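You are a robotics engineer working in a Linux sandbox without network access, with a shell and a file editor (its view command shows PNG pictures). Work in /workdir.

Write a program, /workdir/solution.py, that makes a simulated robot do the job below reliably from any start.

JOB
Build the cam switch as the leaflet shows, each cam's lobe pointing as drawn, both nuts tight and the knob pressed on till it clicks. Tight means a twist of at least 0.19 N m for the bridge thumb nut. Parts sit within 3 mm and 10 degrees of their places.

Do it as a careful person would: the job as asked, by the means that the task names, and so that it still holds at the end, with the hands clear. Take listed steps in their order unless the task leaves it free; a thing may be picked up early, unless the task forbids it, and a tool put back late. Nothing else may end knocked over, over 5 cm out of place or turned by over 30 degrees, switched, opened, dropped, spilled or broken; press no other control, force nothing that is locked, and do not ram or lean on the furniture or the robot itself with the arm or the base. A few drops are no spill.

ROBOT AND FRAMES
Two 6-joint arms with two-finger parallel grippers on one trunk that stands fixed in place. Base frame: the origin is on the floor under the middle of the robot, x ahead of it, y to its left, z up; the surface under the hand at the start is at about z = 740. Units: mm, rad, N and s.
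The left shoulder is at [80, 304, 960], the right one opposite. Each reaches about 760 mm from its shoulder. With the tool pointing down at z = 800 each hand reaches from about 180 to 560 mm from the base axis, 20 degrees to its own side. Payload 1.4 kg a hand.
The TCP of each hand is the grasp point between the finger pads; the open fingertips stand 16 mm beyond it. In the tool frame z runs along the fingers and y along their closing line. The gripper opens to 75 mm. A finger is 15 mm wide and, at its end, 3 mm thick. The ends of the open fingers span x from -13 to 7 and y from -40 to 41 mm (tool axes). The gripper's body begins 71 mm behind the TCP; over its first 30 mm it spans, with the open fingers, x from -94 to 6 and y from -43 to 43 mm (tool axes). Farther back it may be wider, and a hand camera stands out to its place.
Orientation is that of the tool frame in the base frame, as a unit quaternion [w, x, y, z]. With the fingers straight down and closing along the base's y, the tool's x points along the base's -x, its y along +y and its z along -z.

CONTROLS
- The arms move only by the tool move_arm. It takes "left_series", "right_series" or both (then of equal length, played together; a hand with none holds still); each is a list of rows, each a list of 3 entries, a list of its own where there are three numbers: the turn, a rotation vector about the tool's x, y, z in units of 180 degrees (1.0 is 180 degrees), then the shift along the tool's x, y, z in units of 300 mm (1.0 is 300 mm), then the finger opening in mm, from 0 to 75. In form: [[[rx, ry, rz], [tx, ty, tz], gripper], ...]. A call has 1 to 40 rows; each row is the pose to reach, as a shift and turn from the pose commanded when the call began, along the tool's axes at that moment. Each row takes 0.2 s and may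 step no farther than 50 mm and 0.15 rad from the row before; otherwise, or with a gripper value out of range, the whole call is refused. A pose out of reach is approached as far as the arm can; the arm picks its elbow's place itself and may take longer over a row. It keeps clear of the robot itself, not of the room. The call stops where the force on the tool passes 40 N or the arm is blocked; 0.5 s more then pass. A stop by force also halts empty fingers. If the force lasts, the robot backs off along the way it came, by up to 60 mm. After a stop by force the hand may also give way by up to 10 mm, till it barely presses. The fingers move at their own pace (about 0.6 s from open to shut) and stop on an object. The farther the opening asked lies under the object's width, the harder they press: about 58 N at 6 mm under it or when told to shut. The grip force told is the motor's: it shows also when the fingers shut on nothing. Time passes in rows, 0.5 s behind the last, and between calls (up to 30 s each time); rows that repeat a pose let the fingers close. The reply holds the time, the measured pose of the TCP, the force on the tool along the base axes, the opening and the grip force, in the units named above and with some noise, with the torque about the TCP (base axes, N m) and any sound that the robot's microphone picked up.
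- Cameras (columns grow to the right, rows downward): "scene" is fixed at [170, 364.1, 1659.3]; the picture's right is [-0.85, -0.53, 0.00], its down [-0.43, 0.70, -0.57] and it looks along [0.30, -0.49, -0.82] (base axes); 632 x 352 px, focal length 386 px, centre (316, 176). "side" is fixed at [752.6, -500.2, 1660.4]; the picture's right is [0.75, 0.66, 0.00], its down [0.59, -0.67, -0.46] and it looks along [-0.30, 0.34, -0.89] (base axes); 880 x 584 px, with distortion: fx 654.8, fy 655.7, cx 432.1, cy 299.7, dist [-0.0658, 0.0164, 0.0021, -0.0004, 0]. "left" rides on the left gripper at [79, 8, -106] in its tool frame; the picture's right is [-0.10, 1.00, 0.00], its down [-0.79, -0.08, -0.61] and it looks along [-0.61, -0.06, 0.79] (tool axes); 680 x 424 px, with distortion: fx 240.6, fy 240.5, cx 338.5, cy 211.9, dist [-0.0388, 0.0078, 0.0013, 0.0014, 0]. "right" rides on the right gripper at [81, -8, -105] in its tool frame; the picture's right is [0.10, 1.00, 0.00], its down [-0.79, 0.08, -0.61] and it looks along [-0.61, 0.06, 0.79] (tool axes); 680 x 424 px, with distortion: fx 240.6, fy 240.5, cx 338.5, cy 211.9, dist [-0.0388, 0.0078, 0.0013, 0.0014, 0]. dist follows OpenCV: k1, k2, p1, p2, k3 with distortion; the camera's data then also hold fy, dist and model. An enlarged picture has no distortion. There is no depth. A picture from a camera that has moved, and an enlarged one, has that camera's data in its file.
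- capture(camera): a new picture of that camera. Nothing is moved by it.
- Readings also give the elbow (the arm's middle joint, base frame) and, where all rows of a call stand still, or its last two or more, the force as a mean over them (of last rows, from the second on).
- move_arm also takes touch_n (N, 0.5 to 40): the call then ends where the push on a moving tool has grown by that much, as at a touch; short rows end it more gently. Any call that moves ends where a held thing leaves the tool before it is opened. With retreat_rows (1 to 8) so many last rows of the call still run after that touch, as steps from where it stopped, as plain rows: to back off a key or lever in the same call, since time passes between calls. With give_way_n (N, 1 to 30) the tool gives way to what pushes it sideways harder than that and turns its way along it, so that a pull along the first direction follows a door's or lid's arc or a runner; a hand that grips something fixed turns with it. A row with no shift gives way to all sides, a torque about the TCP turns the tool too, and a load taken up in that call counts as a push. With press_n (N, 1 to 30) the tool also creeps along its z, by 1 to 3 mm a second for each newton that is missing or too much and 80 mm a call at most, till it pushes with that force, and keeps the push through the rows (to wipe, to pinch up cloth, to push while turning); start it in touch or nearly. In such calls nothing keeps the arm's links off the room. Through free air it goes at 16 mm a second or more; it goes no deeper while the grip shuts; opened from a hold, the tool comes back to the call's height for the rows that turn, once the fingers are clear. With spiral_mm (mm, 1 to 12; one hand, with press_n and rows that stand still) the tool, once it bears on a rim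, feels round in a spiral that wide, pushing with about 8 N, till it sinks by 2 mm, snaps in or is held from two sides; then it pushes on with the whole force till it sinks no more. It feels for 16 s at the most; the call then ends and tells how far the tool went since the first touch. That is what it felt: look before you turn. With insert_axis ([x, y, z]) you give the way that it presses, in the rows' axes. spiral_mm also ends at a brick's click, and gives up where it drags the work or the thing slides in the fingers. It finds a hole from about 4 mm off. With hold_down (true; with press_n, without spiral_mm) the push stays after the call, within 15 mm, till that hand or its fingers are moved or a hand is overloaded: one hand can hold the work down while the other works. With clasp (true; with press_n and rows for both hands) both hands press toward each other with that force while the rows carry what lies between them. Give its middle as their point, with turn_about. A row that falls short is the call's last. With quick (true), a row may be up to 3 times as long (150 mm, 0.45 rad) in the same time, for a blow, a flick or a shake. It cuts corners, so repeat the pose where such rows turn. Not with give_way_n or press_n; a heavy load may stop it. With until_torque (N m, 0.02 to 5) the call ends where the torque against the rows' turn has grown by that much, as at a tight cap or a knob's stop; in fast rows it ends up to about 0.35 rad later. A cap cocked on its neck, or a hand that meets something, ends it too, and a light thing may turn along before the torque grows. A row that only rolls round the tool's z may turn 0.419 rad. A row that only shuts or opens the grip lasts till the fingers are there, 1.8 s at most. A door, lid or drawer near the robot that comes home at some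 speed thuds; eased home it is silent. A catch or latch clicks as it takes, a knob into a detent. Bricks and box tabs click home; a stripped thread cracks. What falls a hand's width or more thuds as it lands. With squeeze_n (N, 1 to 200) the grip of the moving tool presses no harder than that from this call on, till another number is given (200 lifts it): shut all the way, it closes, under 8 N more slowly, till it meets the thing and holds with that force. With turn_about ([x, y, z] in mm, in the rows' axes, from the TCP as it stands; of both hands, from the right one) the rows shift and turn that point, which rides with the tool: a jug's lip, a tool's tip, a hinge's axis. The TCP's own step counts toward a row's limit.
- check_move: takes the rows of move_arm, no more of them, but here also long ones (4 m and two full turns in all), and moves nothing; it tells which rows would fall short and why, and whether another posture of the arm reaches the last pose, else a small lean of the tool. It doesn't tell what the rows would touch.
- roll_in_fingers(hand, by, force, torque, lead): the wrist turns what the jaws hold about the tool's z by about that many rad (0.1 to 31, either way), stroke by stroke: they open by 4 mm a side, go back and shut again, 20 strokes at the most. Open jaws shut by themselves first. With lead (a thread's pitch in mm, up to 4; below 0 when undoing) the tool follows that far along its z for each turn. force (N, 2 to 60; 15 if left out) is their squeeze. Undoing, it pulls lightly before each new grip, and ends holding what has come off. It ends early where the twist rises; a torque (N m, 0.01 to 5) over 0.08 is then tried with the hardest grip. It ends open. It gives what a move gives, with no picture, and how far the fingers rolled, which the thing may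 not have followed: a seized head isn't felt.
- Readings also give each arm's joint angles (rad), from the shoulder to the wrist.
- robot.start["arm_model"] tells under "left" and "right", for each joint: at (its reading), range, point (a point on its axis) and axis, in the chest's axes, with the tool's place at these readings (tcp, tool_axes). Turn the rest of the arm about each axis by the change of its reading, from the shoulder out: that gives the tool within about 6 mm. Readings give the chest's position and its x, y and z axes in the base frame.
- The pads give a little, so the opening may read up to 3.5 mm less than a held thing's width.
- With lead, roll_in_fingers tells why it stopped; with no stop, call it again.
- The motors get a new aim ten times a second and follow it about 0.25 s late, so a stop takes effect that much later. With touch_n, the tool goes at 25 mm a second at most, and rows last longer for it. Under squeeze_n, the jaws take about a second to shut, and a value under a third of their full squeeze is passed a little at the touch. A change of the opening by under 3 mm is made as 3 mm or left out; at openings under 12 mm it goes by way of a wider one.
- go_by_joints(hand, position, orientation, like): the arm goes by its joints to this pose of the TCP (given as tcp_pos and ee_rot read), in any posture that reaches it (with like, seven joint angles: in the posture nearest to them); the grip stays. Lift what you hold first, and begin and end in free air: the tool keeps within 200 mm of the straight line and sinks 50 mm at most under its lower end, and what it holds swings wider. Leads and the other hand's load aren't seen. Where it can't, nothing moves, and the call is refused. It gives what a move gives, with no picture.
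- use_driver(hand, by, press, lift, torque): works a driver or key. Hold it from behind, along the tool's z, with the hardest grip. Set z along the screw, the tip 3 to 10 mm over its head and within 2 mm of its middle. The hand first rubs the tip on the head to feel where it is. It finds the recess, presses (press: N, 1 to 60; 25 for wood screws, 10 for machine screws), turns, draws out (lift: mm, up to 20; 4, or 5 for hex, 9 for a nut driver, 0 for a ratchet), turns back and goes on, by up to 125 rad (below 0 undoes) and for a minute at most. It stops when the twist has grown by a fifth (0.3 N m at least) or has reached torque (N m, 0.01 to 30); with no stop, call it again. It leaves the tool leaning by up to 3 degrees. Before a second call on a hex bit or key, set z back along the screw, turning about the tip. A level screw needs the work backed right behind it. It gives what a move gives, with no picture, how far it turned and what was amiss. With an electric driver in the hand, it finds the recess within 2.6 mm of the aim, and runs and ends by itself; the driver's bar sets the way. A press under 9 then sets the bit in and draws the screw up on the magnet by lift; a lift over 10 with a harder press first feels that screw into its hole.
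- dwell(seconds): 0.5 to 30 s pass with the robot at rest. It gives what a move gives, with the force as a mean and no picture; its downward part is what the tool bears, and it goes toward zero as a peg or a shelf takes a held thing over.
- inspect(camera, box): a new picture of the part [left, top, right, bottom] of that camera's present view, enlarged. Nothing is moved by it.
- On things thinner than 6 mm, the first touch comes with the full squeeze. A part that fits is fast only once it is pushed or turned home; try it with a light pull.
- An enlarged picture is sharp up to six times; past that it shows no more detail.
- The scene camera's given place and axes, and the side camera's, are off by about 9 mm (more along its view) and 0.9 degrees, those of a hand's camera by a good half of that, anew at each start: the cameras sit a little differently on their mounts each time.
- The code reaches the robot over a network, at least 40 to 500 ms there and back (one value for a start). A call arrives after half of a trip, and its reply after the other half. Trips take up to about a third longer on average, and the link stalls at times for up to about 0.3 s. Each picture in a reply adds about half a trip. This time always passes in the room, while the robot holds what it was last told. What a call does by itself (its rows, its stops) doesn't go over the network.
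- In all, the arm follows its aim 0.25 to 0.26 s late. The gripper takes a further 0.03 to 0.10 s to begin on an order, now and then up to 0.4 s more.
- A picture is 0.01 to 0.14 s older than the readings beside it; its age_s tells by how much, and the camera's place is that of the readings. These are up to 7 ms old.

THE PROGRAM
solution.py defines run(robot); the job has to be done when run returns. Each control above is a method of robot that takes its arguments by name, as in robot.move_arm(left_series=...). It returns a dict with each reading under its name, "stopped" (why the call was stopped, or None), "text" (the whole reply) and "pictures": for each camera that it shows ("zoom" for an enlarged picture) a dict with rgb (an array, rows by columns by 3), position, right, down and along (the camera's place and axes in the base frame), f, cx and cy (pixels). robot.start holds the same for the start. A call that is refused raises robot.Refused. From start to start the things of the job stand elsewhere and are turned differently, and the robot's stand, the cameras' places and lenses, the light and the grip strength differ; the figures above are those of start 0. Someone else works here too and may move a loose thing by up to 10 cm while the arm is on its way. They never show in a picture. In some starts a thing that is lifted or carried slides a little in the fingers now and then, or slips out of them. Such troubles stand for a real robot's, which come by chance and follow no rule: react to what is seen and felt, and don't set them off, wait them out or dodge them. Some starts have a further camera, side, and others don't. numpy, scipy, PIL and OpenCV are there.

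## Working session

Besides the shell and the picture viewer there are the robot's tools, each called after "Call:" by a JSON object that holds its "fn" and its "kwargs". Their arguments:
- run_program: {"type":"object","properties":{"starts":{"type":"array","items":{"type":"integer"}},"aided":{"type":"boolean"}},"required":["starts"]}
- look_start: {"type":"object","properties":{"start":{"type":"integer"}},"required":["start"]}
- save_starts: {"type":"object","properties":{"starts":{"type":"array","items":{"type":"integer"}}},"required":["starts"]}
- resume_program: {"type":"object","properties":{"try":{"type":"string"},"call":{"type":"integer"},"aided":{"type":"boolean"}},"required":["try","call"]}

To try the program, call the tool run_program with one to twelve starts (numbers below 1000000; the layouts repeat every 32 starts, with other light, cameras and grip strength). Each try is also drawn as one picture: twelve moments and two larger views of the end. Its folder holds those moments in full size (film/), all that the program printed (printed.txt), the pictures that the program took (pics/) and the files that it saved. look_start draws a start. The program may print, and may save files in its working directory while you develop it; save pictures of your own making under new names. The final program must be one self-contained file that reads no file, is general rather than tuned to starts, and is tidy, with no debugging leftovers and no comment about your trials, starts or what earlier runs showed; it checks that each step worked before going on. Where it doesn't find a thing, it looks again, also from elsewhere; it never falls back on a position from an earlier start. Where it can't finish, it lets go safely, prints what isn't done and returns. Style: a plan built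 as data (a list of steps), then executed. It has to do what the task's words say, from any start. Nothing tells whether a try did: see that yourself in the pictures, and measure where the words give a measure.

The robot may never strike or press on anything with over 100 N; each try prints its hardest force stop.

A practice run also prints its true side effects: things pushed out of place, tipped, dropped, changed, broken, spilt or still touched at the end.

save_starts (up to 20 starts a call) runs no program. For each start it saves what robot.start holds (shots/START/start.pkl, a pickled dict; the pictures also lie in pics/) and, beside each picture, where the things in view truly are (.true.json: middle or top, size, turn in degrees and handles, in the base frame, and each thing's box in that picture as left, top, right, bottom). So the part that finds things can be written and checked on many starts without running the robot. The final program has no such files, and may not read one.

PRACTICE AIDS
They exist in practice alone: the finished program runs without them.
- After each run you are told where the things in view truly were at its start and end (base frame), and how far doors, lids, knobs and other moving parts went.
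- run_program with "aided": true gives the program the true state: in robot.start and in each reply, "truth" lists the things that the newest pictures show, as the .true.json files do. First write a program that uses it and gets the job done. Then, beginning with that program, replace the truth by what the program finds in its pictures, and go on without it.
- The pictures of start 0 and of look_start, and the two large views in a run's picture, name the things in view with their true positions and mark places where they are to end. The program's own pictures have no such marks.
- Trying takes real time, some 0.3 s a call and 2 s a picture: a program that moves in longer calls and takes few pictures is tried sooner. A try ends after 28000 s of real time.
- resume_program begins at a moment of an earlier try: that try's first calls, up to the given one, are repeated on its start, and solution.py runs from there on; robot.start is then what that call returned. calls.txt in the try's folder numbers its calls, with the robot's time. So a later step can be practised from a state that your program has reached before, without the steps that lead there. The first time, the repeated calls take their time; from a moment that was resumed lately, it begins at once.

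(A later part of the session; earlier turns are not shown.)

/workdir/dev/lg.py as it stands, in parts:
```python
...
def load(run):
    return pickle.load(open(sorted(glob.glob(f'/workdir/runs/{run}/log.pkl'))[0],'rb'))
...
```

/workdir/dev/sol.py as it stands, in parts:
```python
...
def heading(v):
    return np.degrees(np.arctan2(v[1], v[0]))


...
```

```bash
cd /workdir && cat src/40_hand.py src/50_calib.py
```

```text
# How far each joint's aim has to lead it before it moves, upward and downward in its reading,
# and how much farther for each metre that the arm is stretched out.
FRICTION = np.radians([[0.5, 0.55, 0.9, 0.95, 0.95, 0.8], [-0.5, -0.5, -1.15, -1.0, -0.95, -0.85]])
FRICTION_GROWTH = np.radians([[0, 2.45, 0, 0, 0, 0], [0, -3.3, 0, 0, 0, 0]])
# A one-row pulse moves a joint by this share of its size beyond a threshold.
PULSE_GAIN = np.array([1, 1, 1, 0.5, 0.48, 0.42])
PULSE_THRESHOLD = np.radians([0, 0, 0, 1.05, 1.3, 1.15])
WRIST, FINE = [3, 4, 5], [1, 3, 4, 5]
CARRY_HEIGHT = 885.0


def camera_pose(picture):
    axes = np.array([picture["right"], picture["down"], picture["along"]]).T
    return pose(picture["position"], Rotation.from_matrix(axes).as_matrix())


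def row_lengths(A, B):
    """How many rows of move_arm it takes from one pose to another."""
    return max(norm(B[:3, 3] - A[:3, 3]) / 48, norm(turn_of(inv(A) @ B)) / 0.145)


class Hand:
    """One arm with its gripper and camera. Poses given to and by it are true ones, not readings."""

    def __init__(self, robot, side):
        self.robot, self.side = robot, side
        self.sign = 1 if side == "left" else -1
        self.chain = Chain(robot.start, side)
        self.errors = np.zeros(15)  # joint offsets behind the tool's turn, those behind its place, a shift
        self.friction = np.zeros((2, 6))  # what this arm has beyond the usual
        self.take_in(robot.start)
        self.aim, self.aim_known = self.read, False
        self.opening = 75
        self.lens = robot.start["pictures"][side]
        self.mount = self.stated_mount = inv(self.read) @ camera_pose(self.lens)
        self.looks = 0
        self.base = None  # where this hand last saw the base
        self.grip = None  # the tool's pose in the frame of the part that it holds

    # ---- where it is

    def take_in(self, reply):
        self.read = pose(reply[self.side + "_tcp_pos"],
                         Rotation.from_quat(np.roll(reply[self.side + "_ee_rot"], -1)).as_matrix())
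        self.width = reply[self.side + "_gripper_width"]
        self.reply = reply

    @property
    def q(self):
        return self.chain.joints(self.read)

    @property
    def tool(self):
        return self.forward(self.q)

    def forward(self, q, errors=None):
        turned, placed, shift = np.split(self.errors if errors is None else errors, [6, 12])
        return pose(self.chain.forward(q + placed)[..., :3, 3] + shift, self.chain.forward(q + turned)[..., :3, :3])

    def joints(self, T):
        read = T
        for _ in range(3):
            q = self.chain.joints(read)
            read, got = self.chain.forward(q), self.forward(q)
            read = pose(read[..., :3, 3] + T[..., :3, 3] - got[..., :3, 3], (read @ inv(got) @ T)[..., :3, :3])
        return self.chain.joints(read)

    def slack(self, T):
        return np.minimum(self.chain.slack(self.joints(T)), self.chain.slack(self.chain.joints(T)))

    # ---- seeing

    def look(self, points):
        """An enlarged picture of the place that the points span."""
        local = at(inv(self.tool @ self.mount), points)
        flat = np.clip(local[:, :2] / np.maximum(local[:, 2:], 1), -1.6, 1.6)
        square = (flat ** 2).sum(1, keepdims=True)
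        k1, k2 = self.lens["dist"][:2]
        pixels = flat * (1 + k1 * square + k2 * square ** 2) * self.lens["f"] + [self.lens["cx"], self.lens["cy"]]
        size = np.array(self.lens["rgb"].shape[1::-1])
        low, high = np.clip(pixels.min(0), 0, size), np.clip(pixels.max(0), 0, size)
        half = np.maximum((high - low) / 2, size / 12)
        middle = np.clip((low + high) / 2, half, size - half)
        box = np.r_[middle - half, middle + half].round(1).tolist()
        picture = self.robot.inspect(camera=self.side, box=box)["pictures"]["zoom"]
        self.looks += 1
        self.stated_mount = blend(self.stated_mount, inv(self.read) @ camera_pose(picture), 1 / min(self.looks, 15))
        self.read = camera_pose(picture) @ inv(self.stated_mount)
        return View(picture, self.tool @ self.mount)

    def fingers(self):
        """The gripper as a screen for fits."""
        return gripper_shape(round(self.width * 2) / 2), self.tool

    # ---- moving

    def send(self, aims, openings=None, **options):
        """Plays joint aims as rows, filled in and split into calls as the limits ask."""
        rows, last = [], self.aim
        for q, opening in zip(aims, [self.opening] * len(aims) if openings is None else openings):
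            T = self.chain.forward(q)
            count = max(1, int(np.ceil(row_lengths(last, T))))
            rows += [(blend(last, T, k / count), opening) for k in range(1, count + 1)]
            last = T
        while rows:
            batch, rows = rows[:40], rows[40:]
            steps = [(inv(self.aim) @ T, opening) for T, opening in batch]
            series = [[(turn_of(S) / np.pi).tolist(), (S[:3, 3] / 300).tolist(), float(opening)] for S, opening in steps]
            self.take_in(self.robot.move_arm(**{self.side + "_series": series}, **options))
            self.aim, self.opening = batch[-1]
            if self.reply["stopped"] or "out of reach" in self.reply["text"]:
                self.aim, self.aim_known = self.read, False
                return False
        return True

    def ramp(self, poses, start, pace=0.8):
        """Joint aims that ease along poses from the joints at start, each leading its joint by the friction."""
        path = [start] + list(self.joints(np.array(poses)))
        read = self.chain.forward(np.array(path))
        marks = np.cumsum([0] + [row_lengths(A, B) + 1e-6 for A, B in zip(read, read[1:])])
        strides = np.r_[0.4, 0.8, np.ones(max(0, int(np.ceil(marks[-1] / pace - 2.1)))), 0.55, 0.25, 0.1]
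        stops = np.cumsum(strides) / strides.sum() * marks[-1]
        qs = np.array([np.interp(stops, marks, joint) for joint in np.transpose(path)]).T
        aims, way, held = [], np.zeros(6), start.copy()
        for q in qs:
            due = np.abs(q - held) > np.radians(0.15)
            way[due], held[due] = np.sign(q - held)[due], q[due]
            leads = FRICTION + self.friction + FRICTION_GROWTH * self.chain.stretch(q) / 1000
            aims.append(q + np.select([way > 0, way < 0], leads))
        return aims + aims[-1:] * 2 + [qs[-1]]

    def follow(self, poses, free=True, opening=None):
        """Goes along poses, changing the opening at the highest. A free move also teaches the friction."""
        aims = self.ramp(poses, self.q)
        heights = self.chain.forward(np.array(aims))[:, 2, 3]
        risen = np.maximum.accumulate(heights > heights.max() - 8)
        if not self.send(aims, np.where(risen, self.opening if opening is None else opening, self.opening)):
            raise Trouble(f"the {self.side} arm was stopped on its way")
        if free:
            lead, short = aims[-2] - aims[-1], np.clip(aims[-1] - self.q, -0.008, 0.008)
            self.friction = np.clip(self.friction + 0.2 * short * [lead > 0, lead < 0], -0.009, 0.009)

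    @staticmethod
    def line(A, B):
        count = int(np.ceil(row_lengths(A, B) * 2)) + 1
        return [blend(A, B, k / count) for k in range(1, count + 1)]

    def glide(self, *goals, **options):
        """Goes along straight lines through the goals."""
        self.follow([T for A, B in zip([self.tool, *goals], goals) for T in self.line(A, B)], **options)

    def climb(self, T):
        """Poses from T straight up to carrying height, drawn in toward the shoulder only where reach asks."""
        inward = unit((self.chain.foot - T[:3, 3]) * [1, 1, 0])
        ups = np.arange(0, max(1, CARRY_HEIGHT + 5 - T[2, 3]), 10)
        poses = shifted(T, ups[:, None, None] * UP + np.outer(np.arange(0, 120, 3), inward))
        return list(poses[np.arange(len(ups)), np.argmax(np.minimum(self.slack(poses), min(0.01, self.slack(T))), 1)])

    def travel(self, goal, opening=None):
        """Goes up, over everything that stands on the table and down to the goal."""
        if self.slack(goal) < -0.05:
            raise Trouble(f"a place is out of the {self.side} arm's reach")
        if not self.aim_known:
            self.follow(self.climb(shifted(self.tool, UP * 10)), free=False)
            self.fix_aim()
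        up, down = self.climb(self.tool), self.climb(goal)[::-1]
        share = np.linspace(0, 1, 20)[1:-1, None]
        over = self.forward(self.joints(up[-1]) * (1 - share) + self.joints(down[0]) * share)
        over[:, 2, 3] = np.maximum(over[:, 2, 3], min(up[-1][2, 3], down[0][2, 3]))
        self.follow(up + list(over) + down, opening=opening)

    def fix_aim(self):
        """Rows count from the robot's own aim; after a stop it is set anew, in free air."""
        here = self.read
        try:
            self.take_in(self.robot.go_by_joints(
                hand=self.side, position=here[:3, 3].tolist(), like=list(self.reply[self.side + "_joint angles"]),
                orientation=np.roll(Rotation.from_matrix(here[:3, :3]).as_quat(), 1).tolist()))
            self.aim, self.aim_known = here, True
        except self.robot.Refused:
            pass

    def steps_to(self, goal, point):
        """Shoulder and wrist steps that bring a point of the tool and its heading to the goal's.

        Also gives how far each of these steps moves the point."""
        q, here = self.q, self.tool
        moves = np.array([np.r_[at(T, point) - at(here, point), turn_of(T @ inv(here))[2]]
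                          for T in [*self.forward(q + np.eye(6)[FINE] * 1e-3), goal]])
        steps, shifts = np.zeros(6), np.zeros((6, 3))
        steps[FINE] = np.linalg.solve(moves[:4].T, moves[4]) * 1e-3
        shifts[FINE] = moves[:4, :3] * steps[FINE, None] * 1e3
        return steps, shifts

    def line_up(self, goal, point, tolerance, reach=12):
        """Nudges the wrist till the shoulder alone would bring the tool to the goal.

        Reach is how far the work extends from the point. Says whether it was lined up already."""
        for count in range(3):
            steps, shifts = self.steps_to(goal, point)
            miss = norm(shifts[WRIST].sum(0)) + reach * abs(steps[5])
            trace('  lineup', count, miss, np.degrees(steps[FINE]), shifts[1, 2])
            if miss < tolerance:
                break
            steps[:3] = 0
            due = np.abs(steps) * [0, 0, 0, 250, 170, 45 + reach] > tolerance / 4
            size = np.minimum(np.abs(steps) / PULSE_GAIN + PULSE_THRESHOLD, np.radians(4.5))
            q = self.q
            self.send([q + due * np.sign(steps) * size, q + due * steps])
        return count == 0

    def swung(self, T, height):
        """Where the shoulder alone takes a tool pose when it lifts the fingertips by that height."""
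        q, step = self.joints(T), np.eye(6)[1] * 1e-3
        return self.forward(q + step * height / (at(self.forward(q + step), PAD) - at(T, PAD))[2])

    def sink(self, depth):
        self.follow([self.swung(self.tool, -depth)], free=False)

    def set_opening(self, opening, **options):
        self.send([self.q] * 2, [self.opening, opening], **options)

    def park(self):
        rest = pose([300, self.sign * 330, 960], pointing(0, 5))
        if norm(self.tool[:3, 3] - rest[:3, 3]) > 60 and self.sign * self.tool[1, 3] < 300:
            self.travel(rest)


# ---------------------------------------------------------------- learning the robot's errors

BASE_MIDDLE = np.array([0, 0, 45.0])
BASE_SPAN = np.vstack([level(rect(150, 90), 0), level(rect(124, 20), 100)])


def span(middle, reach):
    """The corners of a cube."""
    return middle + reach * np.array(list(product((-1, 1), repeat=3)))


def viewing(hand, point, yaw, tilt, distance, ahead=14):
    """The tool pose that has the point in sight, so many degrees clear of the fingertips.

    The tilt is raised as far as reach asks."""
    R = pointing(yaw, tilt + np.arange(0, 50, 3))
    sight = R @ ry(ahead) @ hand.mount[:3, 2]
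    poses = pose(point - distance * sight - R @ hand.mount[:3, 3], R)
    return poses[np.argmax(np.minimum(hand.slack(poses), 0.25))]


def learn_mount(hand):
    """Finds where the camera sits by looking at the fingers over the bare table."""
    for place in ([320, 280], [310, 200], [310, 370]):
        hand.travel(pose([place[0], hand.sign * place[1], 900], pointing(0, -10)))
        sights = []
        for opening in (70, 46, 20):
            hand.set_opening(opening)
            view = hand.look(at(hand.tool, [(7, y, z) for y in (-54, 54) for z in (-40, 34)]))
            view.camera = hand.mount
            sights.append((gripper_shape(hand.width), view))
        guesses = shifted(pose(), np.outer(np.arange(-12, 13, 3), hand.mount[:3, 2]))
        fits = [fit(sights, pose(at(T, [5, 0, 10]) - [5, 0, 10]), (10, 6, 3, 3), spread=[8] * 3 + [0.4] * 3)
                for T in search(sights[0][0], guesses, sights[0][1], 40, 1)[:3]]
        T, score = max(fits, key=lambda found: found[1])
        trace('mount', hand.side, T[:3, 3], np.degrees(turn_of(T)), [round(f[1], 2) for f in fits])
        if score > 0.45:
            hand.mount = inv(T) @ hand.mount
            return
    raise Trouble(f"the {hand.side} camera does not show its fingers clearly")


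def find_base(hand):
    """Tries every turn and place of the base in a wide picture. Gives the picture and the pose."""
    for y, yaw in ((0, -25), (120, -5), (-120, -40), (0, 0)):
        middle = np.array([510, hand.sign * y, TABLE])
        hand.travel(viewing(hand, middle + 30 * UP, hand.sign * yaw, 12, 400, 18))
        view = hand.look(middle + np.vstack([level(rect(230, 560), z) for z in (0, 100)]))
        guesses = [pose(middle + [0, aside, 0], R) for aside in range(-180, 181, 90) for R in rz(np.arange(0, 360, 8))]
        T, score = best_of(BASE, guesses, view, 70, 1, [hand.fingers()], 10)
        view = hand.look(at(T, BASE_SPAN * 1.3))
        guesses = [shifted(T @ pose(R=R), T[:3, 2] * z) for R in rz([-5, 0, 5, 175, 180, 185]) for z in (-15, 0, 15)]
        T, score = best_of(BASE, guesses, view, 50, 2, [hand.fingers()], 12)
        trace('find base', hand.side, T[:3, 3], heading(T[:3, 0]), score)
        if score > 0.55:
            return view, T
    raise Trouble(f"the {hand.side} camera does not find the base")


def calibrate(hands):
    """Looks at the base from several sides with each hand and learns how far the readings are off."""
    sightings = []
    for hand in hands:
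        learn_mount(hand)
        view, base = find_base(hand)
        sightings.append((hand, hand.q, inv(view.camera) @ base))
        learn_errors(hands, sightings, base)
        outward = heading(hand.base[:3, 3] - hand.chain.foot)
        for yaw, tilt, distance in ((-35, 10, 290), (0, 25, 270), (35, 10, 290), (0, 0, 270)):
            stand = viewing(hand, at(hand.base, BASE_MIDDLE), outward + yaw, tilt, distance)
            if hand.slack(stand) > 0.05:
                hand.travel(stand)
                view = hand.look(at(hand.base, BASE_SPAN * 1.15))
                base, score = track(BASE, [view], hand.base, 20, [hand.fingers()])
                trace('base view', score)
                if score > 0.4:
                    sightings.append((hand, hand.q, inv(view.camera) @ base))
                    learn_errors(hands, sightings, hand.base)
        hand.park()


def learn_errors(hands, sightings, base):
    """Fits the arms' errors and the base's place to sightings of (hand, joints, base in the camera's frame)."""
    def base_at(x):
        return pose([x[0], x[1], TABLE], rz(x[2]))

    def misses(x):
        errors = dict(zip(hands, x[3:].reshape(-1, 15) * scale))
        out = [x[3:]]
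        for hand, q, seen in sightings:
            M = inv(base_at(x)) @ hand.forward(q, errors[hand]) @ hand.mount @ seen
            out += [at(M, BASE_MIDDLE) - BASE_MIDDLE, np.degrees(turn_of(M)) / 0.25]
        return np.concatenate(out)

    scale = np.r_[np.radians([0.7, 0.01, 0.01, 3, 3, 4] + [0.7] * 6), 8, 8, 8]
    start = np.r_[base[:2, 3], heading(base[:, 0]), np.concatenate([hand.errors / scale for hand in hands])]
    best = least_squares(misses, start, loss="soft_l1", f_scale=2)
    for hand, errors in zip(hands, best.x[3:].reshape(-1, 15)):
        hand.errors, hand.base = errors * scale, base_at(best.x)
    trace('errors', np.abs(best.fun[30:]).reshape(-1, 6).max(1), best.x[:3])
```

```bash
cd /workdir && cat src/60_find.py src/70_grips.py
```

```text
# ---------------------------------------------------------------- finding parts

CELL = 2.0
BOARD, CLUTTER = 8.0, 28.0  # heights of the boards, and the most that a loose thing reaches, over the table
LEAFLET_SLOPE = 2.2


def tones_of(view):
    red, green, blue = np.moveaxis(np.log(view.image + 6), -1, 0)
    return np.dstack([(red + green + blue) / 3, red - blue, green - (red + blue) / 2])


def silhouette(view, shape, T, grow=1):
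    mask = np.zeros(view.size[::-1], np.uint8)
    for corners in shape.pieces:
        local = at(inv(view.camera) @ T, corners)
        if local[:, 2].min() > 5:
            cv2.fillConvexPoly(mask, cv2.convexHull(view.project(local).round().astype(np.int32)), 1)
    return cv2.dilate(mask, np.ones((2 * grow + 1,) * 2, np.uint8)) > 0


class Survey:
    """What a wide picture tells of a stretch of the table: where things are and how high they stand."""

    def __init__(self, view, screens, middle):
        self.view, self.origin = view, np.array([290, middle - 340])
        self.grid = self.origin + CELL * np.stack(np.mgrid[:245, :340], -1)
        self.hidden = np.any([silhouette(view, *screen, 3) for screen in screens], axis=0)
        tones = tones_of(view)
        self.table_tone = np.median(self.flat(tones, 0)[self.flat(~self.hidden, 0) > 0], axis=0)
        self.tones = tones - self.table_tone

    def flat(self, image, height):
        """The picture laid out on the grid as if all in it were at that height."""
        pixels = self.view.pixel(np.dstack([self.grid, np.full(self.grid.shape[:2], TABLE + height)]))
        return cv2.remap(image.astype(np.float32), pixels.astype(np.float32), None, cv2.INTER_LINEAR)

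    def spots(self, kind):
        """Places that have the kind's colour over about its area, the likeliest first."""
        alike = (norm((self.tones - kind.tone) / kind.tolerance, axis=-1) < 1.9) & ~self.hidden
        mask = ndimage.binary_fill_holes(ndimage.binary_closing(self.flat(alike, 13) > 0.5))
        mask = ndimage.binary_opening(mask, np.ones((4, 4)))
        (labels, count), depth = ndimage.label(mask), CELL * ndimage.distance_transform_edt(mask)
        spots = []
        for label in range(1, count + 1):
            cells = self.grid[labels == label]
            share, place = len(cells) * CELL ** 2 / kind.area, cells.mean(0)
            thin = np.log(8 / min(8, depth[labels == label].max()))
            if 0.12 < share < 6 and place[0] < 700:
                spots.append((max(abs(np.log(share)), 0.5) + 2 * thin + place[0] / 500, np.r_[place, TABLE + 13]))
        return [place for _, place in sorted(spots, key=lambda spot: spot[0])]

    def heights(self, without=None):
        """Heights over the table of the ground and of all that stands on it, leaving one (shape, pose) out."""
        bright, warm, green = np.moveaxis(cv2.blur(self.tones, (3, 3)), -1, 0)
        contrast = bright - cv2.medianBlur(np.uint8(np.clip(bright * 100 + 128, 0, 255)), 61) / 100 + 1.28
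        bare = (np.abs(green) < 0.07) & (warm > -0.1) & (warm < 0.24) & (bright > -0.6) & (contrast > -0.33)
        bare &= (contrast < 0.09) | ((warm > 0.1) & (bright < 0.38))
        unknown = self.hidden | (silhouette(self.view, *without, 3) if without else False)
        thing = ndimage.binary_closing(ndimage.binary_opening(~bare & ~unknown, np.ones((4, 4))), np.ones((7, 7)))
        bare &= ~ndimage.binary_dilation(thing, iterations=3)
        nearest = ndimage.distance_transform_edt(~bare | unknown, return_distances=False, return_indices=True)
        board = ndimage.binary_opening((warm > 0.075)[tuple(nearest)], np.ones((9, 9)))
        ground = BOARD * (self.flat(board, BOARD) > 0.5)
        top, standing = ground.copy(), np.ones(ground.shape, bool)
        for height in np.arange(4, CLUTTER + 1, 4):
            standing &= (height <= ground) | (self.flat(thing, height) > 0.5)
            top[standing] = np.maximum(top[standing], height)
        leaflet = ndimage.binary_closing((top > ground) & (self.grid[..., 0] > 660), np.ones((5, 5)))
        leaflet = ndimage.binary_opening(ndimage.binary_fill_holes(leaflet), np.ones((18, 18)))
        return ground, top + LEAFLET_SLOPE * CELL * np.cumsum(np.maximum.accumulate(leaflet, 0), 0)

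    def cells(self, points):
        index = ((points[..., :2] - self.origin) / CELL).round().astype(int)
        return tuple(np.moveaxis(np.clip(index, 0, np.array(self.grid.shape[:2]) - 1), -1, 0))

    def surroundings(self, kind, T):
        """Heights round a part, as a function of the offset from its foot."""
        ground, top = self.heights((kind.shape, T))
        eye, middle = self.view.camera[:3, 3], at(T, kind.middle)
        corners = at(T, kind.shape.corners)
        low = corners[corners[:, 2] < corners[:, 2].min() + 1]
        for support in (0, BOARD):
            place = eye + (middle - eye) * (TABLE + support - eye[2]) / (kind.lowest(T) - eye[2])
            if ground[self.cells(place + (low - middle) * 0.8)].mean() < 0.4 * BOARD:
                break
        top = ndimage.maximum_filter(top, 3) - support
        return lambda offsets: top[self.cells(place + offsets)]


def bare_table(offsets):
    return np.zeros(offsets.shape[:-1])


def has_colour(kind, view, T, table_tone):
    inner = at(T, kind.middle + 0.6 * (kind.shape.corners - kind.middle))
    pixels = view.pixel(inner)
    x, y = pixels[view.inside(pixels)].round().astype(int).T
    return len(x) > 3 and norm((np.median(tones_of(view)[y, x], 0) - table_tone - kind.tone) / kind.tolerance) < 3.5


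def recognise(kind, view, place, radius, screens):
    """Tries every way that the part may lie or lean near a place. Gives the best pose and its score."""
    scale = view.f / norm(place - view.camera[:3, 3])
    step = 4 if kind.radius > 40 else 12
    leans = [turn(np.radians(angle) * np.r_[way, 0]) for angle in ((10,) if kind.radius > 40 else (20, 38))
             for way in ring(1, 8)]
    yaws = rz(np.arange(0, 360, step))
    groups = [(0, yaws[:1] if kind.round else yaws), (0.02, leans if kind.round else [a @ b for a in leans for b in yaws])]
    groups += [(0.04, yaws @ face) for face, _ in kind.faces[1:]]
    found = []
    for doubt, turns in groups:
        guesses = [pose(place - R @ kind.middle, R) for R in turns]
        for T in search(kind.shape, guesses, view, radius * scale, max(2, round(scale / 1.7)), screens)[:4]:
            T, score = fit([(kind.shape, view)], T, (9, 5, 3, 3), screens, [30] * 3 + [12] * 3)
            found.append((T, score - doubt))
        if max([score for _, score in found], default=0) > 0.8:
            break
    return max(found, key=lambda item: item[1], default=(None, 0))


# ---------------------------------------------------------------- choosing grips
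# Every choice has a cost that stands for its risk; what cannot be done costs inf.

REST_SPOTS = [(345, y, TABLE) for y in (-170, 0, 170)]
REST_COST = 2.0
HOVER = 14.0
MOST_LEAN = 52
TIP_CORNERS = np.array([(7, 0, 16), (-5, 0, 16)]) - PAD
WOBBLES = np.array([about(PAD, R) for R in (rx(0), rx(8), rx(-8), rz(10), rz(-10))])
WOBBLE_COSTS = np.array([0, 0.7, 0.7, 0.7, 0.7])


@cache
def gripper_points(opening):
    return gripper_shape(opening, True).samples(5, 5)


@cache
def assembly(count):
    """The base with the parts of the first so many steps on it."""
    shape = base_shape()
    for step in PLAN[:count]:
        for corners in step.kind.shape.pieces:
            shape.solid(at(step.seat, corners))
    return shape


@cache
def skyline(count):
    return assembly(count).samples(9, np.array([2.5, 2.5, 1e3]))


def reach_cost(hand, tools):
    cost = np.full(tools.shape[:-2], np.inf)
    upright = lean(tools) < MOST_LEAN
    slack = hand.slack(tools[upright])
    cost[upright] = np.where(slack > 0.02, np.maximum(0, 0.6 - 3 * slack), np.inf)
    return cost


def rise(tools, opening, floor):
    """How far tools have to rise to clear a floor; what lies farther from the tips keeps more distance."""
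    local = gripper_points(round(opening))
    points = local @ tools[:, :3, :3].transpose(0, 2, 1) + tools[:, None, :3, 3]
    return (floor(points) - points[..., 2] + 0.06 * (16 - local[:, 2])).max(1, initial=-np.inf)


def floor_round(hand, foot, surroundings):
    def floor(points):
        x, y, _ = np.moveaxis(np.abs(at(inv(hand.base), points)), -1, 0)
        base = TABLE + np.select([(x < 68) & (y < 28), (x < 75) & (y < 45)], [104, 16], -50)
        return np.maximum(foot[2] + surroundings(points - foot), base)
    return floor


def upward(tools):
    """The steepest way out of a grip: square to the closing line."""
    way = UP - tools[..., 2, 1, None] * tools[..., :3, 1]
    return way / np.maximum(norm(way, axis=-1, keepdims=True), 1e-6)


def grasps(hand, kind, T, tools, later, surroundings):
    """Rates tool poses, indexed [..., jaw, roll], for taking a part at pose T.

    Gives their costs, the poses raised clear of the floor, and the openings to come with."""
    floor = floor_round(hand, kind.foot(T), surroundings)
    width, half, cost = (np.broadcast_to(data, tools.shape[:-2]).copy() for data in kind.jaw_data)
    cost += later + reach_cost(hand, tools) + np.maximum(0, lean(tools) - 25) / 50 + 1.5 * tools[..., 2, 1] ** 2
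    cost[cost > np.sort(cost, axis=None)[:1200][-1]] = np.inf
    tools, openings = tools.copy(), width + 16
    for size in np.unique(width[np.isfinite(cost)]):
        some = np.isfinite(cost) & (width == size)
        way = upward(tools[some])
        shut, tight, roomy, wide = (rise(tools[some], size + 2 * gap, floor) / way[:, 2] for gap in (0, 4.5, 8, 12))
        lift = np.maximum(np.maximum(shut, tight) + 1, 0)
        overlap = half[some] - lift - (TIP_CORNERS @ tools[some][:, :3, :3].transpose(0, 2, 1) @ way[..., None]).min((1, 2))
        cost[some] += np.where(overlap > 2.5, 0.15 * np.maximum(0, 7 - overlap), np.inf)
        cost[some] += 0.6 * (roomy > lift) + 0.2 * (wide > lift) + 0.05 * np.maximum(0, lift - 4)
        openings[some] -= 7 * (roomy > lift)
        tools[some] = shifted(tools[some], way * (lift - np.clip(6.5 - overlap, 0, 2.5))[:, None])
    return cost, tools, openings


@cache
def rests_of(kind):
    """The poses in which a part may be set down on the table, and by how much it may lean there."""
    rests = [(kind.lying(np.array(spot, float), yaw @ face), play) for spot in REST_SPOTS
             for yaw in rz(np.arange(0, 360, 30)) for face, play in kind.faces if play]
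    return tuple(np.array(column) for column in zip(*rests))


@cache
def rest_costs(hand, kind):
    return np.array([grasps(hand, kind, T, T @ kind.grips, 0, bare_table)[0] for T in rests_of(kind)[0]])


def seatings(hand, number, grips, width):
    """Rates grips for seating a step's part. Gives costs and the heights to let go at, by spin and grip."""
    step = PLAN[number]
    tools = step.seat @ step.kind.spins[:, None] @ grips
    cost = reach_cost(hand, hand.base @ tools) + reach_cost(hand, hand.base @ shifted(tools, UP * (step.travel + 2 * HOVER)))
    cost += np.maximum(0, lean(tools) - 20) / 25
    for angle in step.turns:
        cost += reach_cost(hand, hand.base @ about(step.seat[:3, 3], rz(angle)) @ tools)
    cost[cost > np.sort(cost, axis=None)[:400][-1]] = np.inf
    some, drop = np.isfinite(cost), np.zeros(cost.shape)
    for opening in (width + 2.5, width + 13):
        shape, low = gripper_shape(round(opening * 2) / 2, True), []
        for T in inv(tools[some]):
            enter, leave = shape.crossings(at(T, skyline(number)), T[:3, 2], 0.8)
            low.append(-np.min(enter, where=enter < leave, initial=np.inf))
        around = rise(tools[some], opening, lambda p: np.where((np.abs(p[..., :2]) < [85, 55]).all(-1), PLATE_TOP, CLUTTER))
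        drop[some] = np.max([drop[some], low, around], axis=0)
    return np.where(drop <= step.most_drop, cost + drop / 20, np.inf), drop


class Route:
    """The cost that is left once a hand has a step's part in some grip, with rests on the table if need be."""

    def __init__(self, hands, number):
        self.number, self.kind = number, PLAN[number].kind
        kind, plays = self.kind, rests_of(self.kind)[1][:, None, None]
        seated = {hand: np.array([seatings(hand, number, grips, width)[0].min(0)
                                  for grips, (width,) in zip(kind.grips, kind.jaw_data[0])]) for hand in hands}
        release = {hand: np.min([np.where(abs(tip) <= plays, np.roll(rest_costs(hand, kind), tip // 6, -1) + abs(tip) / 40, np.inf)
                                 for tip in range(-24, 25, 6)], axis=0) for hand in hands}
        self.left = seated
        for _ in range(3):
            self.from_rest = REST_COST + np.min([(rest_costs(hand, kind) + self.left[hand]).min((1, 2)) for hand in hands], axis=0)
            self.left = {hand: np.minimum(seated[hand], (release[hand] + self.from_rest[:, None, None]).min(0)) for hand in hands}

    def grasp(self, hand, T, surroundings, near=None):
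        """The best way to take the part at pose T, as (cost, tool pose, opening); near is a tool pose to keep to."""
        tools = (T @ self.kind.spins)[:, None, None, None] @ self.kind.grips @ WOBBLES[:, None, None]
        later = self.left[hand] + WOBBLE_COSTS[:, None, None]
        if near is not None:
            later = later + 0.5 * np.arccos(np.clip(((tools[..., :3, :3] * near[:3, :3]).sum((-1, -2)) - 1) / 2, -1, 1))
        cost, tools, openings = grasps(hand, self.kind, T, tools, later, surroundings)
        best = np.unravel_index(cost.argmin(), cost.shape)
        return cost[best], tools[best], openings[best]

    def seating(self, hand):
        """The best way to seat the held part, as (cost, spin, height over the seat to let go at)."""
        cost, drop = seatings(hand, self.number, hand.grip[None], hand.width + 2)
        return cost.min(), self.kind.spins[cost.argmin()], drop.flat[cost.argmin()]

    def resting(self, hand, taken):
        """The best way to set the held part down, as (cost, tool pose, pose it will lie in), off the taken spots."""
        kind, options = self.kind, [(np.inf, None, None)]
        spun = kind.spins @ hand.grip
        grip = spun[np.argmax(np.abs(spun[:, 1, 1]))] if kind.round else hand.grip
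        for rest, play, later in zip(*rests_of(kind), self.from_rest):
            if np.isfinite(later) and all(norm(kind.foot(rest) - spot) > 30 for spot in taken):
                tools = rest @ grip @ pose(PAD) @ pose(R=ry(np.arange(-play, play + 1, 6))) @ pose(-PAD)
                parts = tools @ inv(grip)
                tips = np.degrees(np.arccos(np.clip((parts @ inv(rest))[:, 2, 2], -1, 1)))
                tools = shifted(tools, np.outer([TABLE - kind.lowest(T) for T in parts], UP))
                fall = np.maximum(rise(tools, hand.width + 12, floor_round(hand, kind.foot(rest), bare_table)), 0)
                cost = later + reach_cost(hand, tools) + tips / 40 + np.maximum(0, lean(tools) - 25) / 50
                cost += np.where(fall < 8, np.maximum(fall - 3, 0) / 5, np.inf)
                options.append((cost.min(), shifted(tools, np.outer(fall, UP))[cost.argmin()], rest))
        return min(options, key=lambda option: option[0])
```

```bash
cd /workdir && cat src/80_build.py src/90_plan.py && cat dev/build.sh dev/rec.py dev/x_main.py dev/x_lim.py dev/lg.py dev/f1.py dev/ed.py
```

```text
# ---------------------------------------------------------------- building

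TRIES = 12  # for each step, rests on the table included
LEANS = [rx(0), *rx([-12, 12]), *ry([-24, -12, 12, 24]), *rz([-12, 12])]


class Builder:
    def __init__(self, robot):
        self.robot = robot
        self.hands = [Hand(robot, side) for side in ("left", "right")]
        self.number = 0  # of the step in hand
        self.route = None
        self.hint = None  # where the part was set down

    @property
    def step(self):
        return PLAN[self.number]

    @property
    def kind(self):
        return self.step.kind

    def build(self):
        try:
            calibrate(self.hands)
            while self.number < len(PLAN):
                self.do_step()
                self.number += 1
        except Trouble as trouble:
            print(f"Stopped: {trouble}. Not done:", ", ".join(step.kind.name for step in PLAN[self.number:]))
        for hand in self.hands:
            hand.park()

    def do_step(self):
        self.route, self.hint = Route(self.hands, self.number), None
        for _ in range(TRIES):
            try:
                hand = next((hand for hand in self.hands if hand.grip is not None), None) or self.fetch()
                cost, spin, drop = self.route.seating(hand)
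                detour, tool, rest = self.route.resting(hand, [])
                trace('route', self.number, hand.side, cost, drop, detour)
                if cost <= detour and np.isfinite(cost):
                    hand.grip = spin @ hand.grip
                    self.thread(hand)
                    return self.step.finish(self, hand, drop)
                self.set_down(hand, tool, rest)
            except Trouble as trouble:
                print(f"Step {self.number + 1}, {self.kind.name}: {trouble}")
                for hand in self.hands:
                    if hand.width < 8 or hand.opening > 0:
                        hand.grip = None
        raise Trouble(f"the {self.kind.name} could not be fitted")

    def use(self, hand):
        """Gets the other arm out of the way."""
        for other in self.hands:
            if other is not hand:
                other.park()
        return hand

    # ---- seeing

    def screens(self, hand):
        return [hand.fingers(), (assembly(self.number), hand.base)]

    def sightings(self):
        """Yields (hand, pose, surroundings) for parts of the step's kind, looking from more and more places."""
        kind, (left, right) = self.kind, self.hands
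        hint, self.hint = self.hint, None
        if hint is not None:
            yield None, hint, bare_table
        side = 1 if kind in (BARRIER, SWITCH, NUT) else -1
        for aside, back, tilt in product((255, 0, -255, 450, -450), (0,), (22,)):
            y = left.base[1, 3] + side * aside
            hand = self.use(left if y > 0 else right)
            R = pointing(0, tilt)
            hand.travel(pose([290 - back, y, 1070] - R @ hand.mount[:3, 3], R), 75)
            survey = Survey(hand.look(level(rect(340, 520, (520, y)), TABLE)), self.screens(hand), y)
            for place in survey.spots(kind)[:6]:
                view = hand.look(span(place, kind.radius + 12))
                T, score = recognise(kind, view, place, 6 + kind.radius / 2, self.screens(hand))
                trace('spot', kind.name, place, score, score > 0 and has_colour(kind, view, T, survey.table_tone))
                if score > GOOD_FIT and has_colour(kind, view, T, survey.table_tone):
                    yield hand, T, survey.surroundings(kind, T)

    def spot_again(self, hand, T, radius):
        """Measures a loose part from near by."""
        kind, middle = self.kind, at(T, self.kind.middle)
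        view = hand.look(span(middle, 0.8 * kind.radius + radius))
        found, score = track(kind.shape, [view], T, radius, self.screens(hand), rz([0, -8, 8]))
        if score < 0.6:
            found, score = max([(found, score), recognise(kind, view, middle, radius, self.screens(hand))], key=lambda f: f[1])
        trace('again', score, at(found, kind.middle) - middle, np.degrees(turn_of(found @ inv(T))))
        if score < GOOD_FIT:
            raise Trouble("it is no longer where it was seen")
        return found

    def see_grip(self, hand, view=None):
        """Measures how the part sits in the fingers."""
        kind = self.kind
        if hand.width < 8:
            raise Trouble("the hand is empty")
        view = view or hand.look(at(hand.tool @ inv(hand.grip), kind.middle + 1.5 * (kind.shape.corners - kind.middle)))
        guess = hand.tool @ inv(hand.grip)
        T, score = fit([(kind.shape, view)], guess, (6, 3, 3), self.screens(hand))
        if score < 0.7:
            T, score = max([(T, score), track(kind.shape, [view], guess, 10, self.screens(hand), LEANS)], key=lambda f: f[1])
        trace(' grip', score, hand.width, (inv(guess) @ T)[:3, 3], np.degrees(turn_of(inv(guess) @ T)))
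        if score < 0.35:
            raise Trouble("it cannot be made out in the hand")
        hand.grip = inv(T) @ hand.tool

    def see_base(self, hand, wide=False):
        """Measures the base, and the held part over it, in the same picture."""
        step, views = self.step, []
        if wide:
            views.append(hand.look(at(hand.base, BASE_SPAN)))
        near = np.vstack([span(np.r_[step.seat[:2, 3], step.tip - 8], 20), at(step.seat, self.kind.shape.corners) + UP * step.travel])
        screens, points = [hand.fingers()], at(hand.base, near)
        if hand.grip is not None:
            screens.append((self.kind.shape, hand.tool @ inv(hand.grip)))
            points = np.vstack([points, at(screens[1][1], self.kind.shape.corners)])
        views.append(hand.look(points))
        shape = assembly(self.number)
        if wide:
            T, score = track(shape, views, hand.base, 15, screens)
        else:
            T, score = track(shape, views, hand.base, 4, screens, spread=[3] * 3 + [0.1] * 3)
        trace(' base', score, at(T, near[0]) - at(hand.base, near[0]), np.degrees(turn_of(inv(hand.base) @ T)))
        if score < 0.3:
            raise Trouble("the base cannot be made out")
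        hand.base = T
        if hand.grip is not None:
            self.see_grip(hand, views[-1])

    def held(self, hand):
        """The held part's pose relative to its seat, in the base's axes."""
        M = inv(hand.base) @ hand.tool @ inv(hand.grip)
        return pose(M[:3, 3] - self.step.seat[:3, 3], M[:3, :3] @ self.step.seat[:3, :3].T)

    def over_seat(self, hand, height):
        """The tool's pose with the held part that high over its seat."""
        return hand.base @ shifted(self.step.seat, UP * height) @ hand.grip

    # ---- handling

    def fetch(self):
        """Finds a part and takes it; gives the hand that holds it."""
        for seer, T, surroundings in self.sightings():
            options = [(hand, *self.route.grasp(hand, T, surroundings)) for hand in self.hands]
            hand, cost, tool, opening = min(options, key=lambda option: option[1] + 0.2 * (option[0] is not seer))
            trace('fetch', self.kind.name, hand.side, [round(o[1], 2) for o in options], T[:3, 3], lean(T @ pose(R=rx(180))), lean(tool), opening)
            if np.isfinite(cost):
                self.take(self.use(hand), T, surroundings, tool, opening)
                return hand
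        raise Trouble("no such part is found within reach")

    def take(self, hand, T, surroundings, tool, opening):
        hand.travel(shifted(tool, upward(tool) * 38), min(75, opening + 14))
        T = self.spot_again(hand, T, 22)
        cost, tool, opening = self.route.grasp(hand, T, surroundings, hand.tool)
        if not np.isfinite(cost):
            raise Trouble("there is no room to take it")
        way, grip = upward(tool), inv(T) @ tool
        hand.glide(shifted(tool, way * 30), hand.swung(tool, 7), opening=opening)
        for _ in range(3):
            T = self.spot_again(hand, T, 6)
            tool = self.same_grip(hand, T, grip)
            if hand.line_up(tool, PAD, 1.5):
                break
        for extra in (1, 2.5, 4):
            left = at(hand.tool, PAD)[2] - at(tool, PAD)[2]
            if left > 1:
                hand.sink(left + extra)
                trace('sunk', left, at(hand.tool, PAD) - at(tool, PAD))
        hand.set_opening(0)
        hand.grip = inv(T) @ hand.tool
        hand.grip[:3, 3] -= hand.grip[:3, 1] * (hand.grip[:3, 1] @ (hand.grip[:3, 3] - grip[:3, 3]))
        trace('closed', hand.width, hand.reply[hand.side + '_grasp_force'])
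        if hand.width < 8:
            hand.set_opening(opening)
        hand.glide(shifted(hand.tool, way * 40))
        if hand.opening > 0:
            raise Trouble("the fingers missed it")
        self.see_grip(hand)

    def same_grip(self, hand, T, grip):
        tools = T @ self.kind.spins @ grip
        return tools[np.argmax((tools[:, :3, :3] * hand.tool[:3, :3]).sum((1, 2)))]

    def let_go(self, hand, height):
        hand.set_opening(min(75, hand.width + 12))
        hand.grip = None
        hand.glide(shifted(hand.tool, UP * height))

    def set_down(self, hand, tool, rest):
        if tool is None:
            raise Trouble("there is no way to set it down")
        hand.travel(shifted(tool, UP * 12))
        hand.glide(shifted(tool, UP * -6), free=False)
        trace('down', hand.tool[:3, 3] - tool[:3, 3])
        self.let_go(hand, 35)
        self.hint = rest

    def thread(self, hand):
        """Gets the held part started on its posts."""
        step = self.step
        hand.travel(hand.swung(self.over_seat(hand, step.travel), HOVER))
        self.see_base(hand, wide=True)
        for patience in range(20):
            entry, point = self.over_seat(hand, step.travel - 0.5), inv(hand.grip)[:3, 3]
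            steps, shifts = hand.steps_to(entry, point)
            gap = -shifts[1, 2]
            trace('gap', gap, self.held(hand)[:2, 3], np.degrees(turn_of(self.held(hand))))
            if not 3 < gap < HOVER + 6 or np.abs(steps[WRIST]).max() > np.radians(1.5):
                hand.glide(hand.swung(entry, 10 + max(0, 3 - gap) / 2), free=gap > 3)
            elif hand.line_up(entry, point, step.play * (1 + patience / 30), 0.6 * self.kind.radius):
                hand.sink(gap + 9)
                self.see_base(hand)
                trace('entered', self.held(hand)[:3, 3] - UP * step.travel, np.degrees(turn_of(self.held(hand))))
                if self.held(hand)[2, 3] < step.travel - 2.5 and norm(self.held(hand)[:2, 3]) < 3.5:
                    return
                hand.glide(shifted(hand.tool, UP * HOVER))
            self.see_base(hand)
        raise Trouble("it does not go over its posts")

    def slide_home(self, hand, drop):
        """Guides the part down its posts as far as the hand can follow, lets go and checks its seat."""
        stalls = 0
        while stalls < 3 and (height := self.held(hand)[2, 3]) > drop + 2.5:
            hand.glide(self.over_seat(hand, max(height - 16, drop) - 2 * stalls), free=False)
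            trace('slide', self.held(hand)[:3, 3], np.degrees(turn_of(self.held(hand))))
            if self.held(hand)[2, 3] > height - 1.5:
                stalls += 1
                self.see_base(hand)
        self.let_go(hand, self.step.travel + 2 * HOVER - self.held(hand)[2, 3])
        self.see_base(hand, wide=True)
        seat = hand.base @ self.step.seat
        view = hand.look(span(at(seat, self.kind.middle), self.kind.radius))
        T, score = fit([(self.kind.shape, view)], seat, (12, 6, 3, 3), self.screens(hand))
        trace('SEATED', self.number, score, (inv(seat) @ T)[:3, 3], np.degrees(turn_of(inv(seat) @ T)))

    def screw_home(self, hand, drop):
        raise NotImplementedError

    def press_home(self, hand, drop):
        raise NotImplementedError
# ---------------------------------------------------------------- the plan

@dataclass(frozen=True, eq=False)
class Step:
    kind: Kind
    seat: np.ndarray  # the part's pose on the finished base
    tip: float  # the height of the posts that it goes over
    play: float  # how far off it may be when it meets them
    finish: object  # what is done once it is on them
    turns: tuple = ()  # degrees that the hand has to be able to turn it by

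    @property
    def travel(self):
        return self.tip - self.seat[2, 3]

    @property
    def most_drop(self):
        return min(self.travel - 6, 40) if self.finish is Builder.slide_home else 0.5


def leaflet():
    """The steps as the leaflet shows them. The lobes' headings count from the base's x."""
    steps = []
    for row, (cam, lobe) in enumerate([(RED_CAM, 90), (YELLOW_CAM, -90), (BLUE_CAM, 0), (WHITE_CAM, -90)]):
        height = PLATE_TOP + row * (5 + 10.15)
        steps += [Step(BARRIER, pose([*PIN_CENTRE, height]), PIN_TIP, 0.6, Builder.slide_home),
                  Step(SWITCH, pose([*PIN_CENTRE, height + 5]), PIN_TIP, 0.6, Builder.slide_home),
                  Step(cam, pose([*SHAFT, PLATE_TOP + row * 14.93], rz(lobe)), SHAFT_TIP, 1.3, Builder.slide_home)]
    steps.append(Step(BRIDGE, pose([0, 0, SHOULDER]), STUD_TIP, 0.7, Builder.slide_home))
    steps += [Step(NUT, pose([*stud, SHOULDER + 7.7]), STUD_TIP, 0.7, Builder.screw_home, (-30, -60)) for stud in STUDS]
    steps.append(Step(KNOB, pose([*SHAFT, SHOULDER + 8.7]), SHAFT_TIP, 0.6, Builder.press_home))
    return steps


PLAN = leaflet()


def run(robot):
    Builder(robot).build()
#!/bin/bash
cd /workdir; cat src/*.py > dev/sol.py; cat dev/sol.py "$@" > solution.py; python3 -c "import ast;ast.parse(open('solution.py').read())"

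# ======== dev only
import pickle, time, traceback
np.set_printoptions(precision=2,suppress=True,linewidth=220)
class Rec:
    def __init__(s,robot): s.r=robot; s.start=robot.start; s.Refused=robot.Refused; s.log=[]; s.tag=''; s.n=0; s.clock=0; s.truth={}
    def __getattr__(s,n):
        def f(**kw):
            r=getattr(s.r,n)(**kw); d=dict(r); s.n+=1; s.clock=r.get('clock',s.clock); d['n']=s.n
            d['pictures']={c:{k:(cv2.imencode('.jpg',v,[1,96,cv2.IMWRITE_JPEG_SAMPLING_FACTOR,cv2.IMWRITE_JPEG_SAMPLING_FACTOR_444])[1] if k=='rgb' else v) for k,v in p.items()} for c,p in r.get('pictures',{}).items()}
            s.log.append((s.tag,n,kw,d)); return r
        return f
    def note(s,**kw): s.log.append((s.tag,'note',kw,{'n':s.n}))
    def save(s): pickle.dump((s.start,s.log),open('log.pkl','wb'))
def run(robot):
    robot=Rec(robot); REC.append(robot); t=time.time()
    try: main(robot)
    except Exception: traceback.print_exc(file=__import__('sys').stdout)
    finally: robot.save(); print('real',round(time.time()-t),'cpu',round(time.process_time()),len(robot.log))
def trace(*a):
    with open('trace.txt','a') as f: print(f'[{REC[0].n if REC else 0} {REC[0].clock if REC else 0:.0f}]',*[round(float(x),2) if isinstance(x,(float,np.floating)) else x for x in a],file=f)
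REC=[]
_send=Hand.send
def _logged(self,aims,openings=None,**o):
    q0=self.q; ok=_send(self,aims,openings,**o)
    if REC: REC[0].note(send=self.side,q0=q0,aims=np.array(aims),q1=self.q,ok=ok,tool=self.tool)
    return ok
Hand.send=_logged
_look=Hand.look
def _looked(self,points):
    v=_look(self,points)
    if REC: REC[0].note(look=self.side,cam=v.camera,tool=self.tool,width=self.width,base=self.base,grip=self.grip)
    return v
Hand.look=_looked
def state_of(b): return dict(number=b.number,hands=[{k:getattr(h,k) for k in('errors','mount','stated_mount','looks','friction','base','aim','aim_known','opening','grip','read','width')} for h in b.hands])
_do=Builder.do_step
class Done(BaseException): pass
def _stepped(self):
    r=REC[0]; r.note(state=state_of(self)); r.tag=f's{self.number}'; trace('=== step',self.number,self.kind.name)
    if self.number>=LIMIT: raise Done
    _do(self); r.save()
Builder.do_step=_stepped
def main(robot):
    robot.tag='calib'
    b=Builder(robot)
    try: b.build()
    except Done: pass
LIMIT=13
import pickle,cv2,numpy as np,glob,sys
sys.path.insert(0,'/workdir/dev')
from sol import *
np.set_printoptions(precision=2,suppress=True,linewidth=200)
def trace(*a): print(*[round(float(x),2) if isinstance(x,(float,np.floating)) else x for x in a])
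import sol; sol.trace=trace
def load(run):
    return pickle.load(open(sorted(glob.glob(f'/workdir/runs/{run}/log.pkl'))[0],'rb'))
def pic(e):
    p=dict(list(e[3]['pictures'].values())[0]); p['rgb']=cv2.imdecode(p['rgb'],1); return p
def sheet(ims,cols,scale=1,out='/workdir/v/m.png',labels=None):
    ims=[cv2.resize(i,None,fx=scale,fy=scale,interpolation=cv2.INTER_AREA if scale<1 else cv2.INTER_CUBIC) for i in ims]
    w=max(i.shape[1] for i in ims);h=max(i.shape[0] for i in ims)
    M=np.zeros((h*((len(ims)+cols-1)//cols),w*cols,3),np.uint8)
    for k,i in enumerate(ims):
        i=i.copy(); cv2.putText(i,str(labels[k] if labels else k),(3,14),0,0.5,(255,0,255),1)
        M[(k//cols)*h:(k//cols)*h+i.shape[0],(k%cols)*w:(k%cols)*w+i.shape[1]]=i
    cv2.imwrite(out,M)
def draw(view,items,r=12):
    im=np.ascontiguousarray(view.rgb[...,::-1])
    for k,it in enumerate(items):
        P,W,u,n=view.visible(*it)
        for p in u: cv2.circle(im,tuple(np.round(p*16).astype(int)),r,[(0,255,0),(255,0,255),(0,255,255)][k%3],-1,cv2.LINE_AA,4)
    return im
def extra(r): return [l for l in r.get('text','').split('\n') if not l.startswith(('clock','left_','right_','chest ')) and 'allow a turn' not in l]
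# sheet of pictures by call number: f1.py RUN n1 n2 ...
from lg import *
st,L=load(sys.argv[1]); ns=list(map(int,sys.argv[2:]))
P=[(e[3]['n'],e) for e in L if e[1] in('inspect','capture')]
ims=[];lab=[]
for n in ns:
    k,e=min(P,key=lambda p:abs(p[0]-n)); ims.append(np.ascontiguousarray(pic(e)['rgb'][::-1,::-1,::-1])); lab.append(k)
sheet(ims,3 if len(ims)>4 else 2,0.75 if len(ims)>4 else 1,labels=lab)
def sub(f,a,b):
    f='/workdir/src/'+f if not f.startswith('/') else f
    s=open(f).read(); assert s.count(a)==1,(f,a,s.count(a)); open(f,'w').write(s.replace(a,b))
def cut(f,a,b,new):
    "replace from the start of a up to (not including) b"
    f='/workdir/src/'+f if not f.startswith('/') else f
    s=open(f).read(); assert s.count(a)==1,(f,a,s.count(a)); i=s.index(a); j=len(s) if b is None else s.index(b,i+1); open(f,'w').write(s[:i]+new+s[j:])
```

```bash
cd /workdir && ls runs | tail -8; ls runs/018_start0; tail -5 runs/018_start0/calls.txt; tail -12 runs/018_start0/trace.txt; cat > dev/s1.py <<'E'
from lg import *
for r in ['018_start0','018_start2','018_start9']:
    st,L=load(r)
    S=[(e[3]['n'],e[2]['state']) for e in L if e[1]=='note' and 'state' in e[2]]
    print(r,[(n,s['number']) for n,s in S])
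    s=S[-1][1]
    print([ (h['base'][:3,3],heading(h['base'][:3,0])) for h in s['hands']])
E
cd dev && python3 s1.py; ls /workdir /workdir/shots | head -70
```

```text
017_start0
017_start15
017_start9
018_start0
018_start15
018_start2
018_start20
018_start9
calls.txt
film
film.png
log.pkl
pics
printed.txt
solution.py
trace.txt
495 818.6 s move_arm
496 821.1 s move_arm
497 821.3 s inspect
498 821.7 s inspect
499 822.1 s inspect
[489 810]   lineup 2 0.94 [ 1.87 -0.2  -0.03  0.11] -14.96
[491 812]  base 0.75 [-0.03  0.08  0.25] [-0.03 -0.01  0.04]
[491 812]  grip 0.85 29.2 [ 0.02  0.01 -0.02] [ 0.08 -0.   -0.02]
[491 812] gap 14.52 [-1.16  3.04] [ 2.61 -0.1  -0.01]
[491 812]   lineup 0 0.6 [ 1.81 -0.08 -0.14  0.03] -14.52
[493 814]  base 0.73 [-0.7  -0.24  0.98] [ 0.06 -0.08  0.06]
[493 814]  grip 0.83 29.2 [-0.    0.03  0.06] [ 0.15 -0.03 -0.02]
[493 814] entered [  0.72  -0.67 -11.42] [ 0.33 -1.31  0.02]
[494 817] slide [0.92 0.16 0.14] [-0.2  -0.36 -0.17]
[498 821]  base 0.56 [ 0.31 -0.35  0.06] [ 0.14 -0.02  0.09]
[499 821] SEATED 12 0.91 [0.05 0.11 0.28] [ 0.08 -0.09 -0.17]
[499 821] === step 13 thumb nut
018_start0 [(42, 0), (75, 1), (120, 2), (148, 3), (179, 4), (219, 5), (246, 6), (298, 7), (326, 8), (355, 9), (397, 10), (444, 11), (467, 12), (499, 13)]
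[(array([ 500.35, -121.9 ,  738.7 ]), np.float64(-94.50542543338126)), (array([ 498.32, -122.58,  739.55]), np.float64(-94.45768942279804))]
018_start2 [(42, 0), (97, 1), (126, 2), (163, 3), (196, 4), (227, 5), (260, 6), (288, 7), (318, 8), (347, 9), (377, 10), (408, 11), (435, 12), (572, 13)]
[(array([490.68,  67.51, 740.61]), np.float64(-106.00910206601334)), (array([494.75,  68.83, 735.4 ]), np.float64(-106.04774544146278))]
018_start9 [(42, 0), (95, 1), (131, 2), (163, 3), (198, 4), (240, 5), (270, 6), (303, 7), (336, 8), (365, 9), (399, 10), (445, 11), (469, 12), (503, 13)]
[(array([490.45, -10.05, 741.58]), np.float64(-90.13101263978449)), (array([489.98,  -7.7 , 741.46]), np.float64(-90.06963787138062))]
/workdir:
dev
pics
runs
shots
solution.py
src
start0
v

/workdir/shots:
0
1
10
11
12
13
14
15
16
17
18
19
2
20
21
22
23
24
25
26
27
28
29
3
30
31
4
5
6
7
8
9
```

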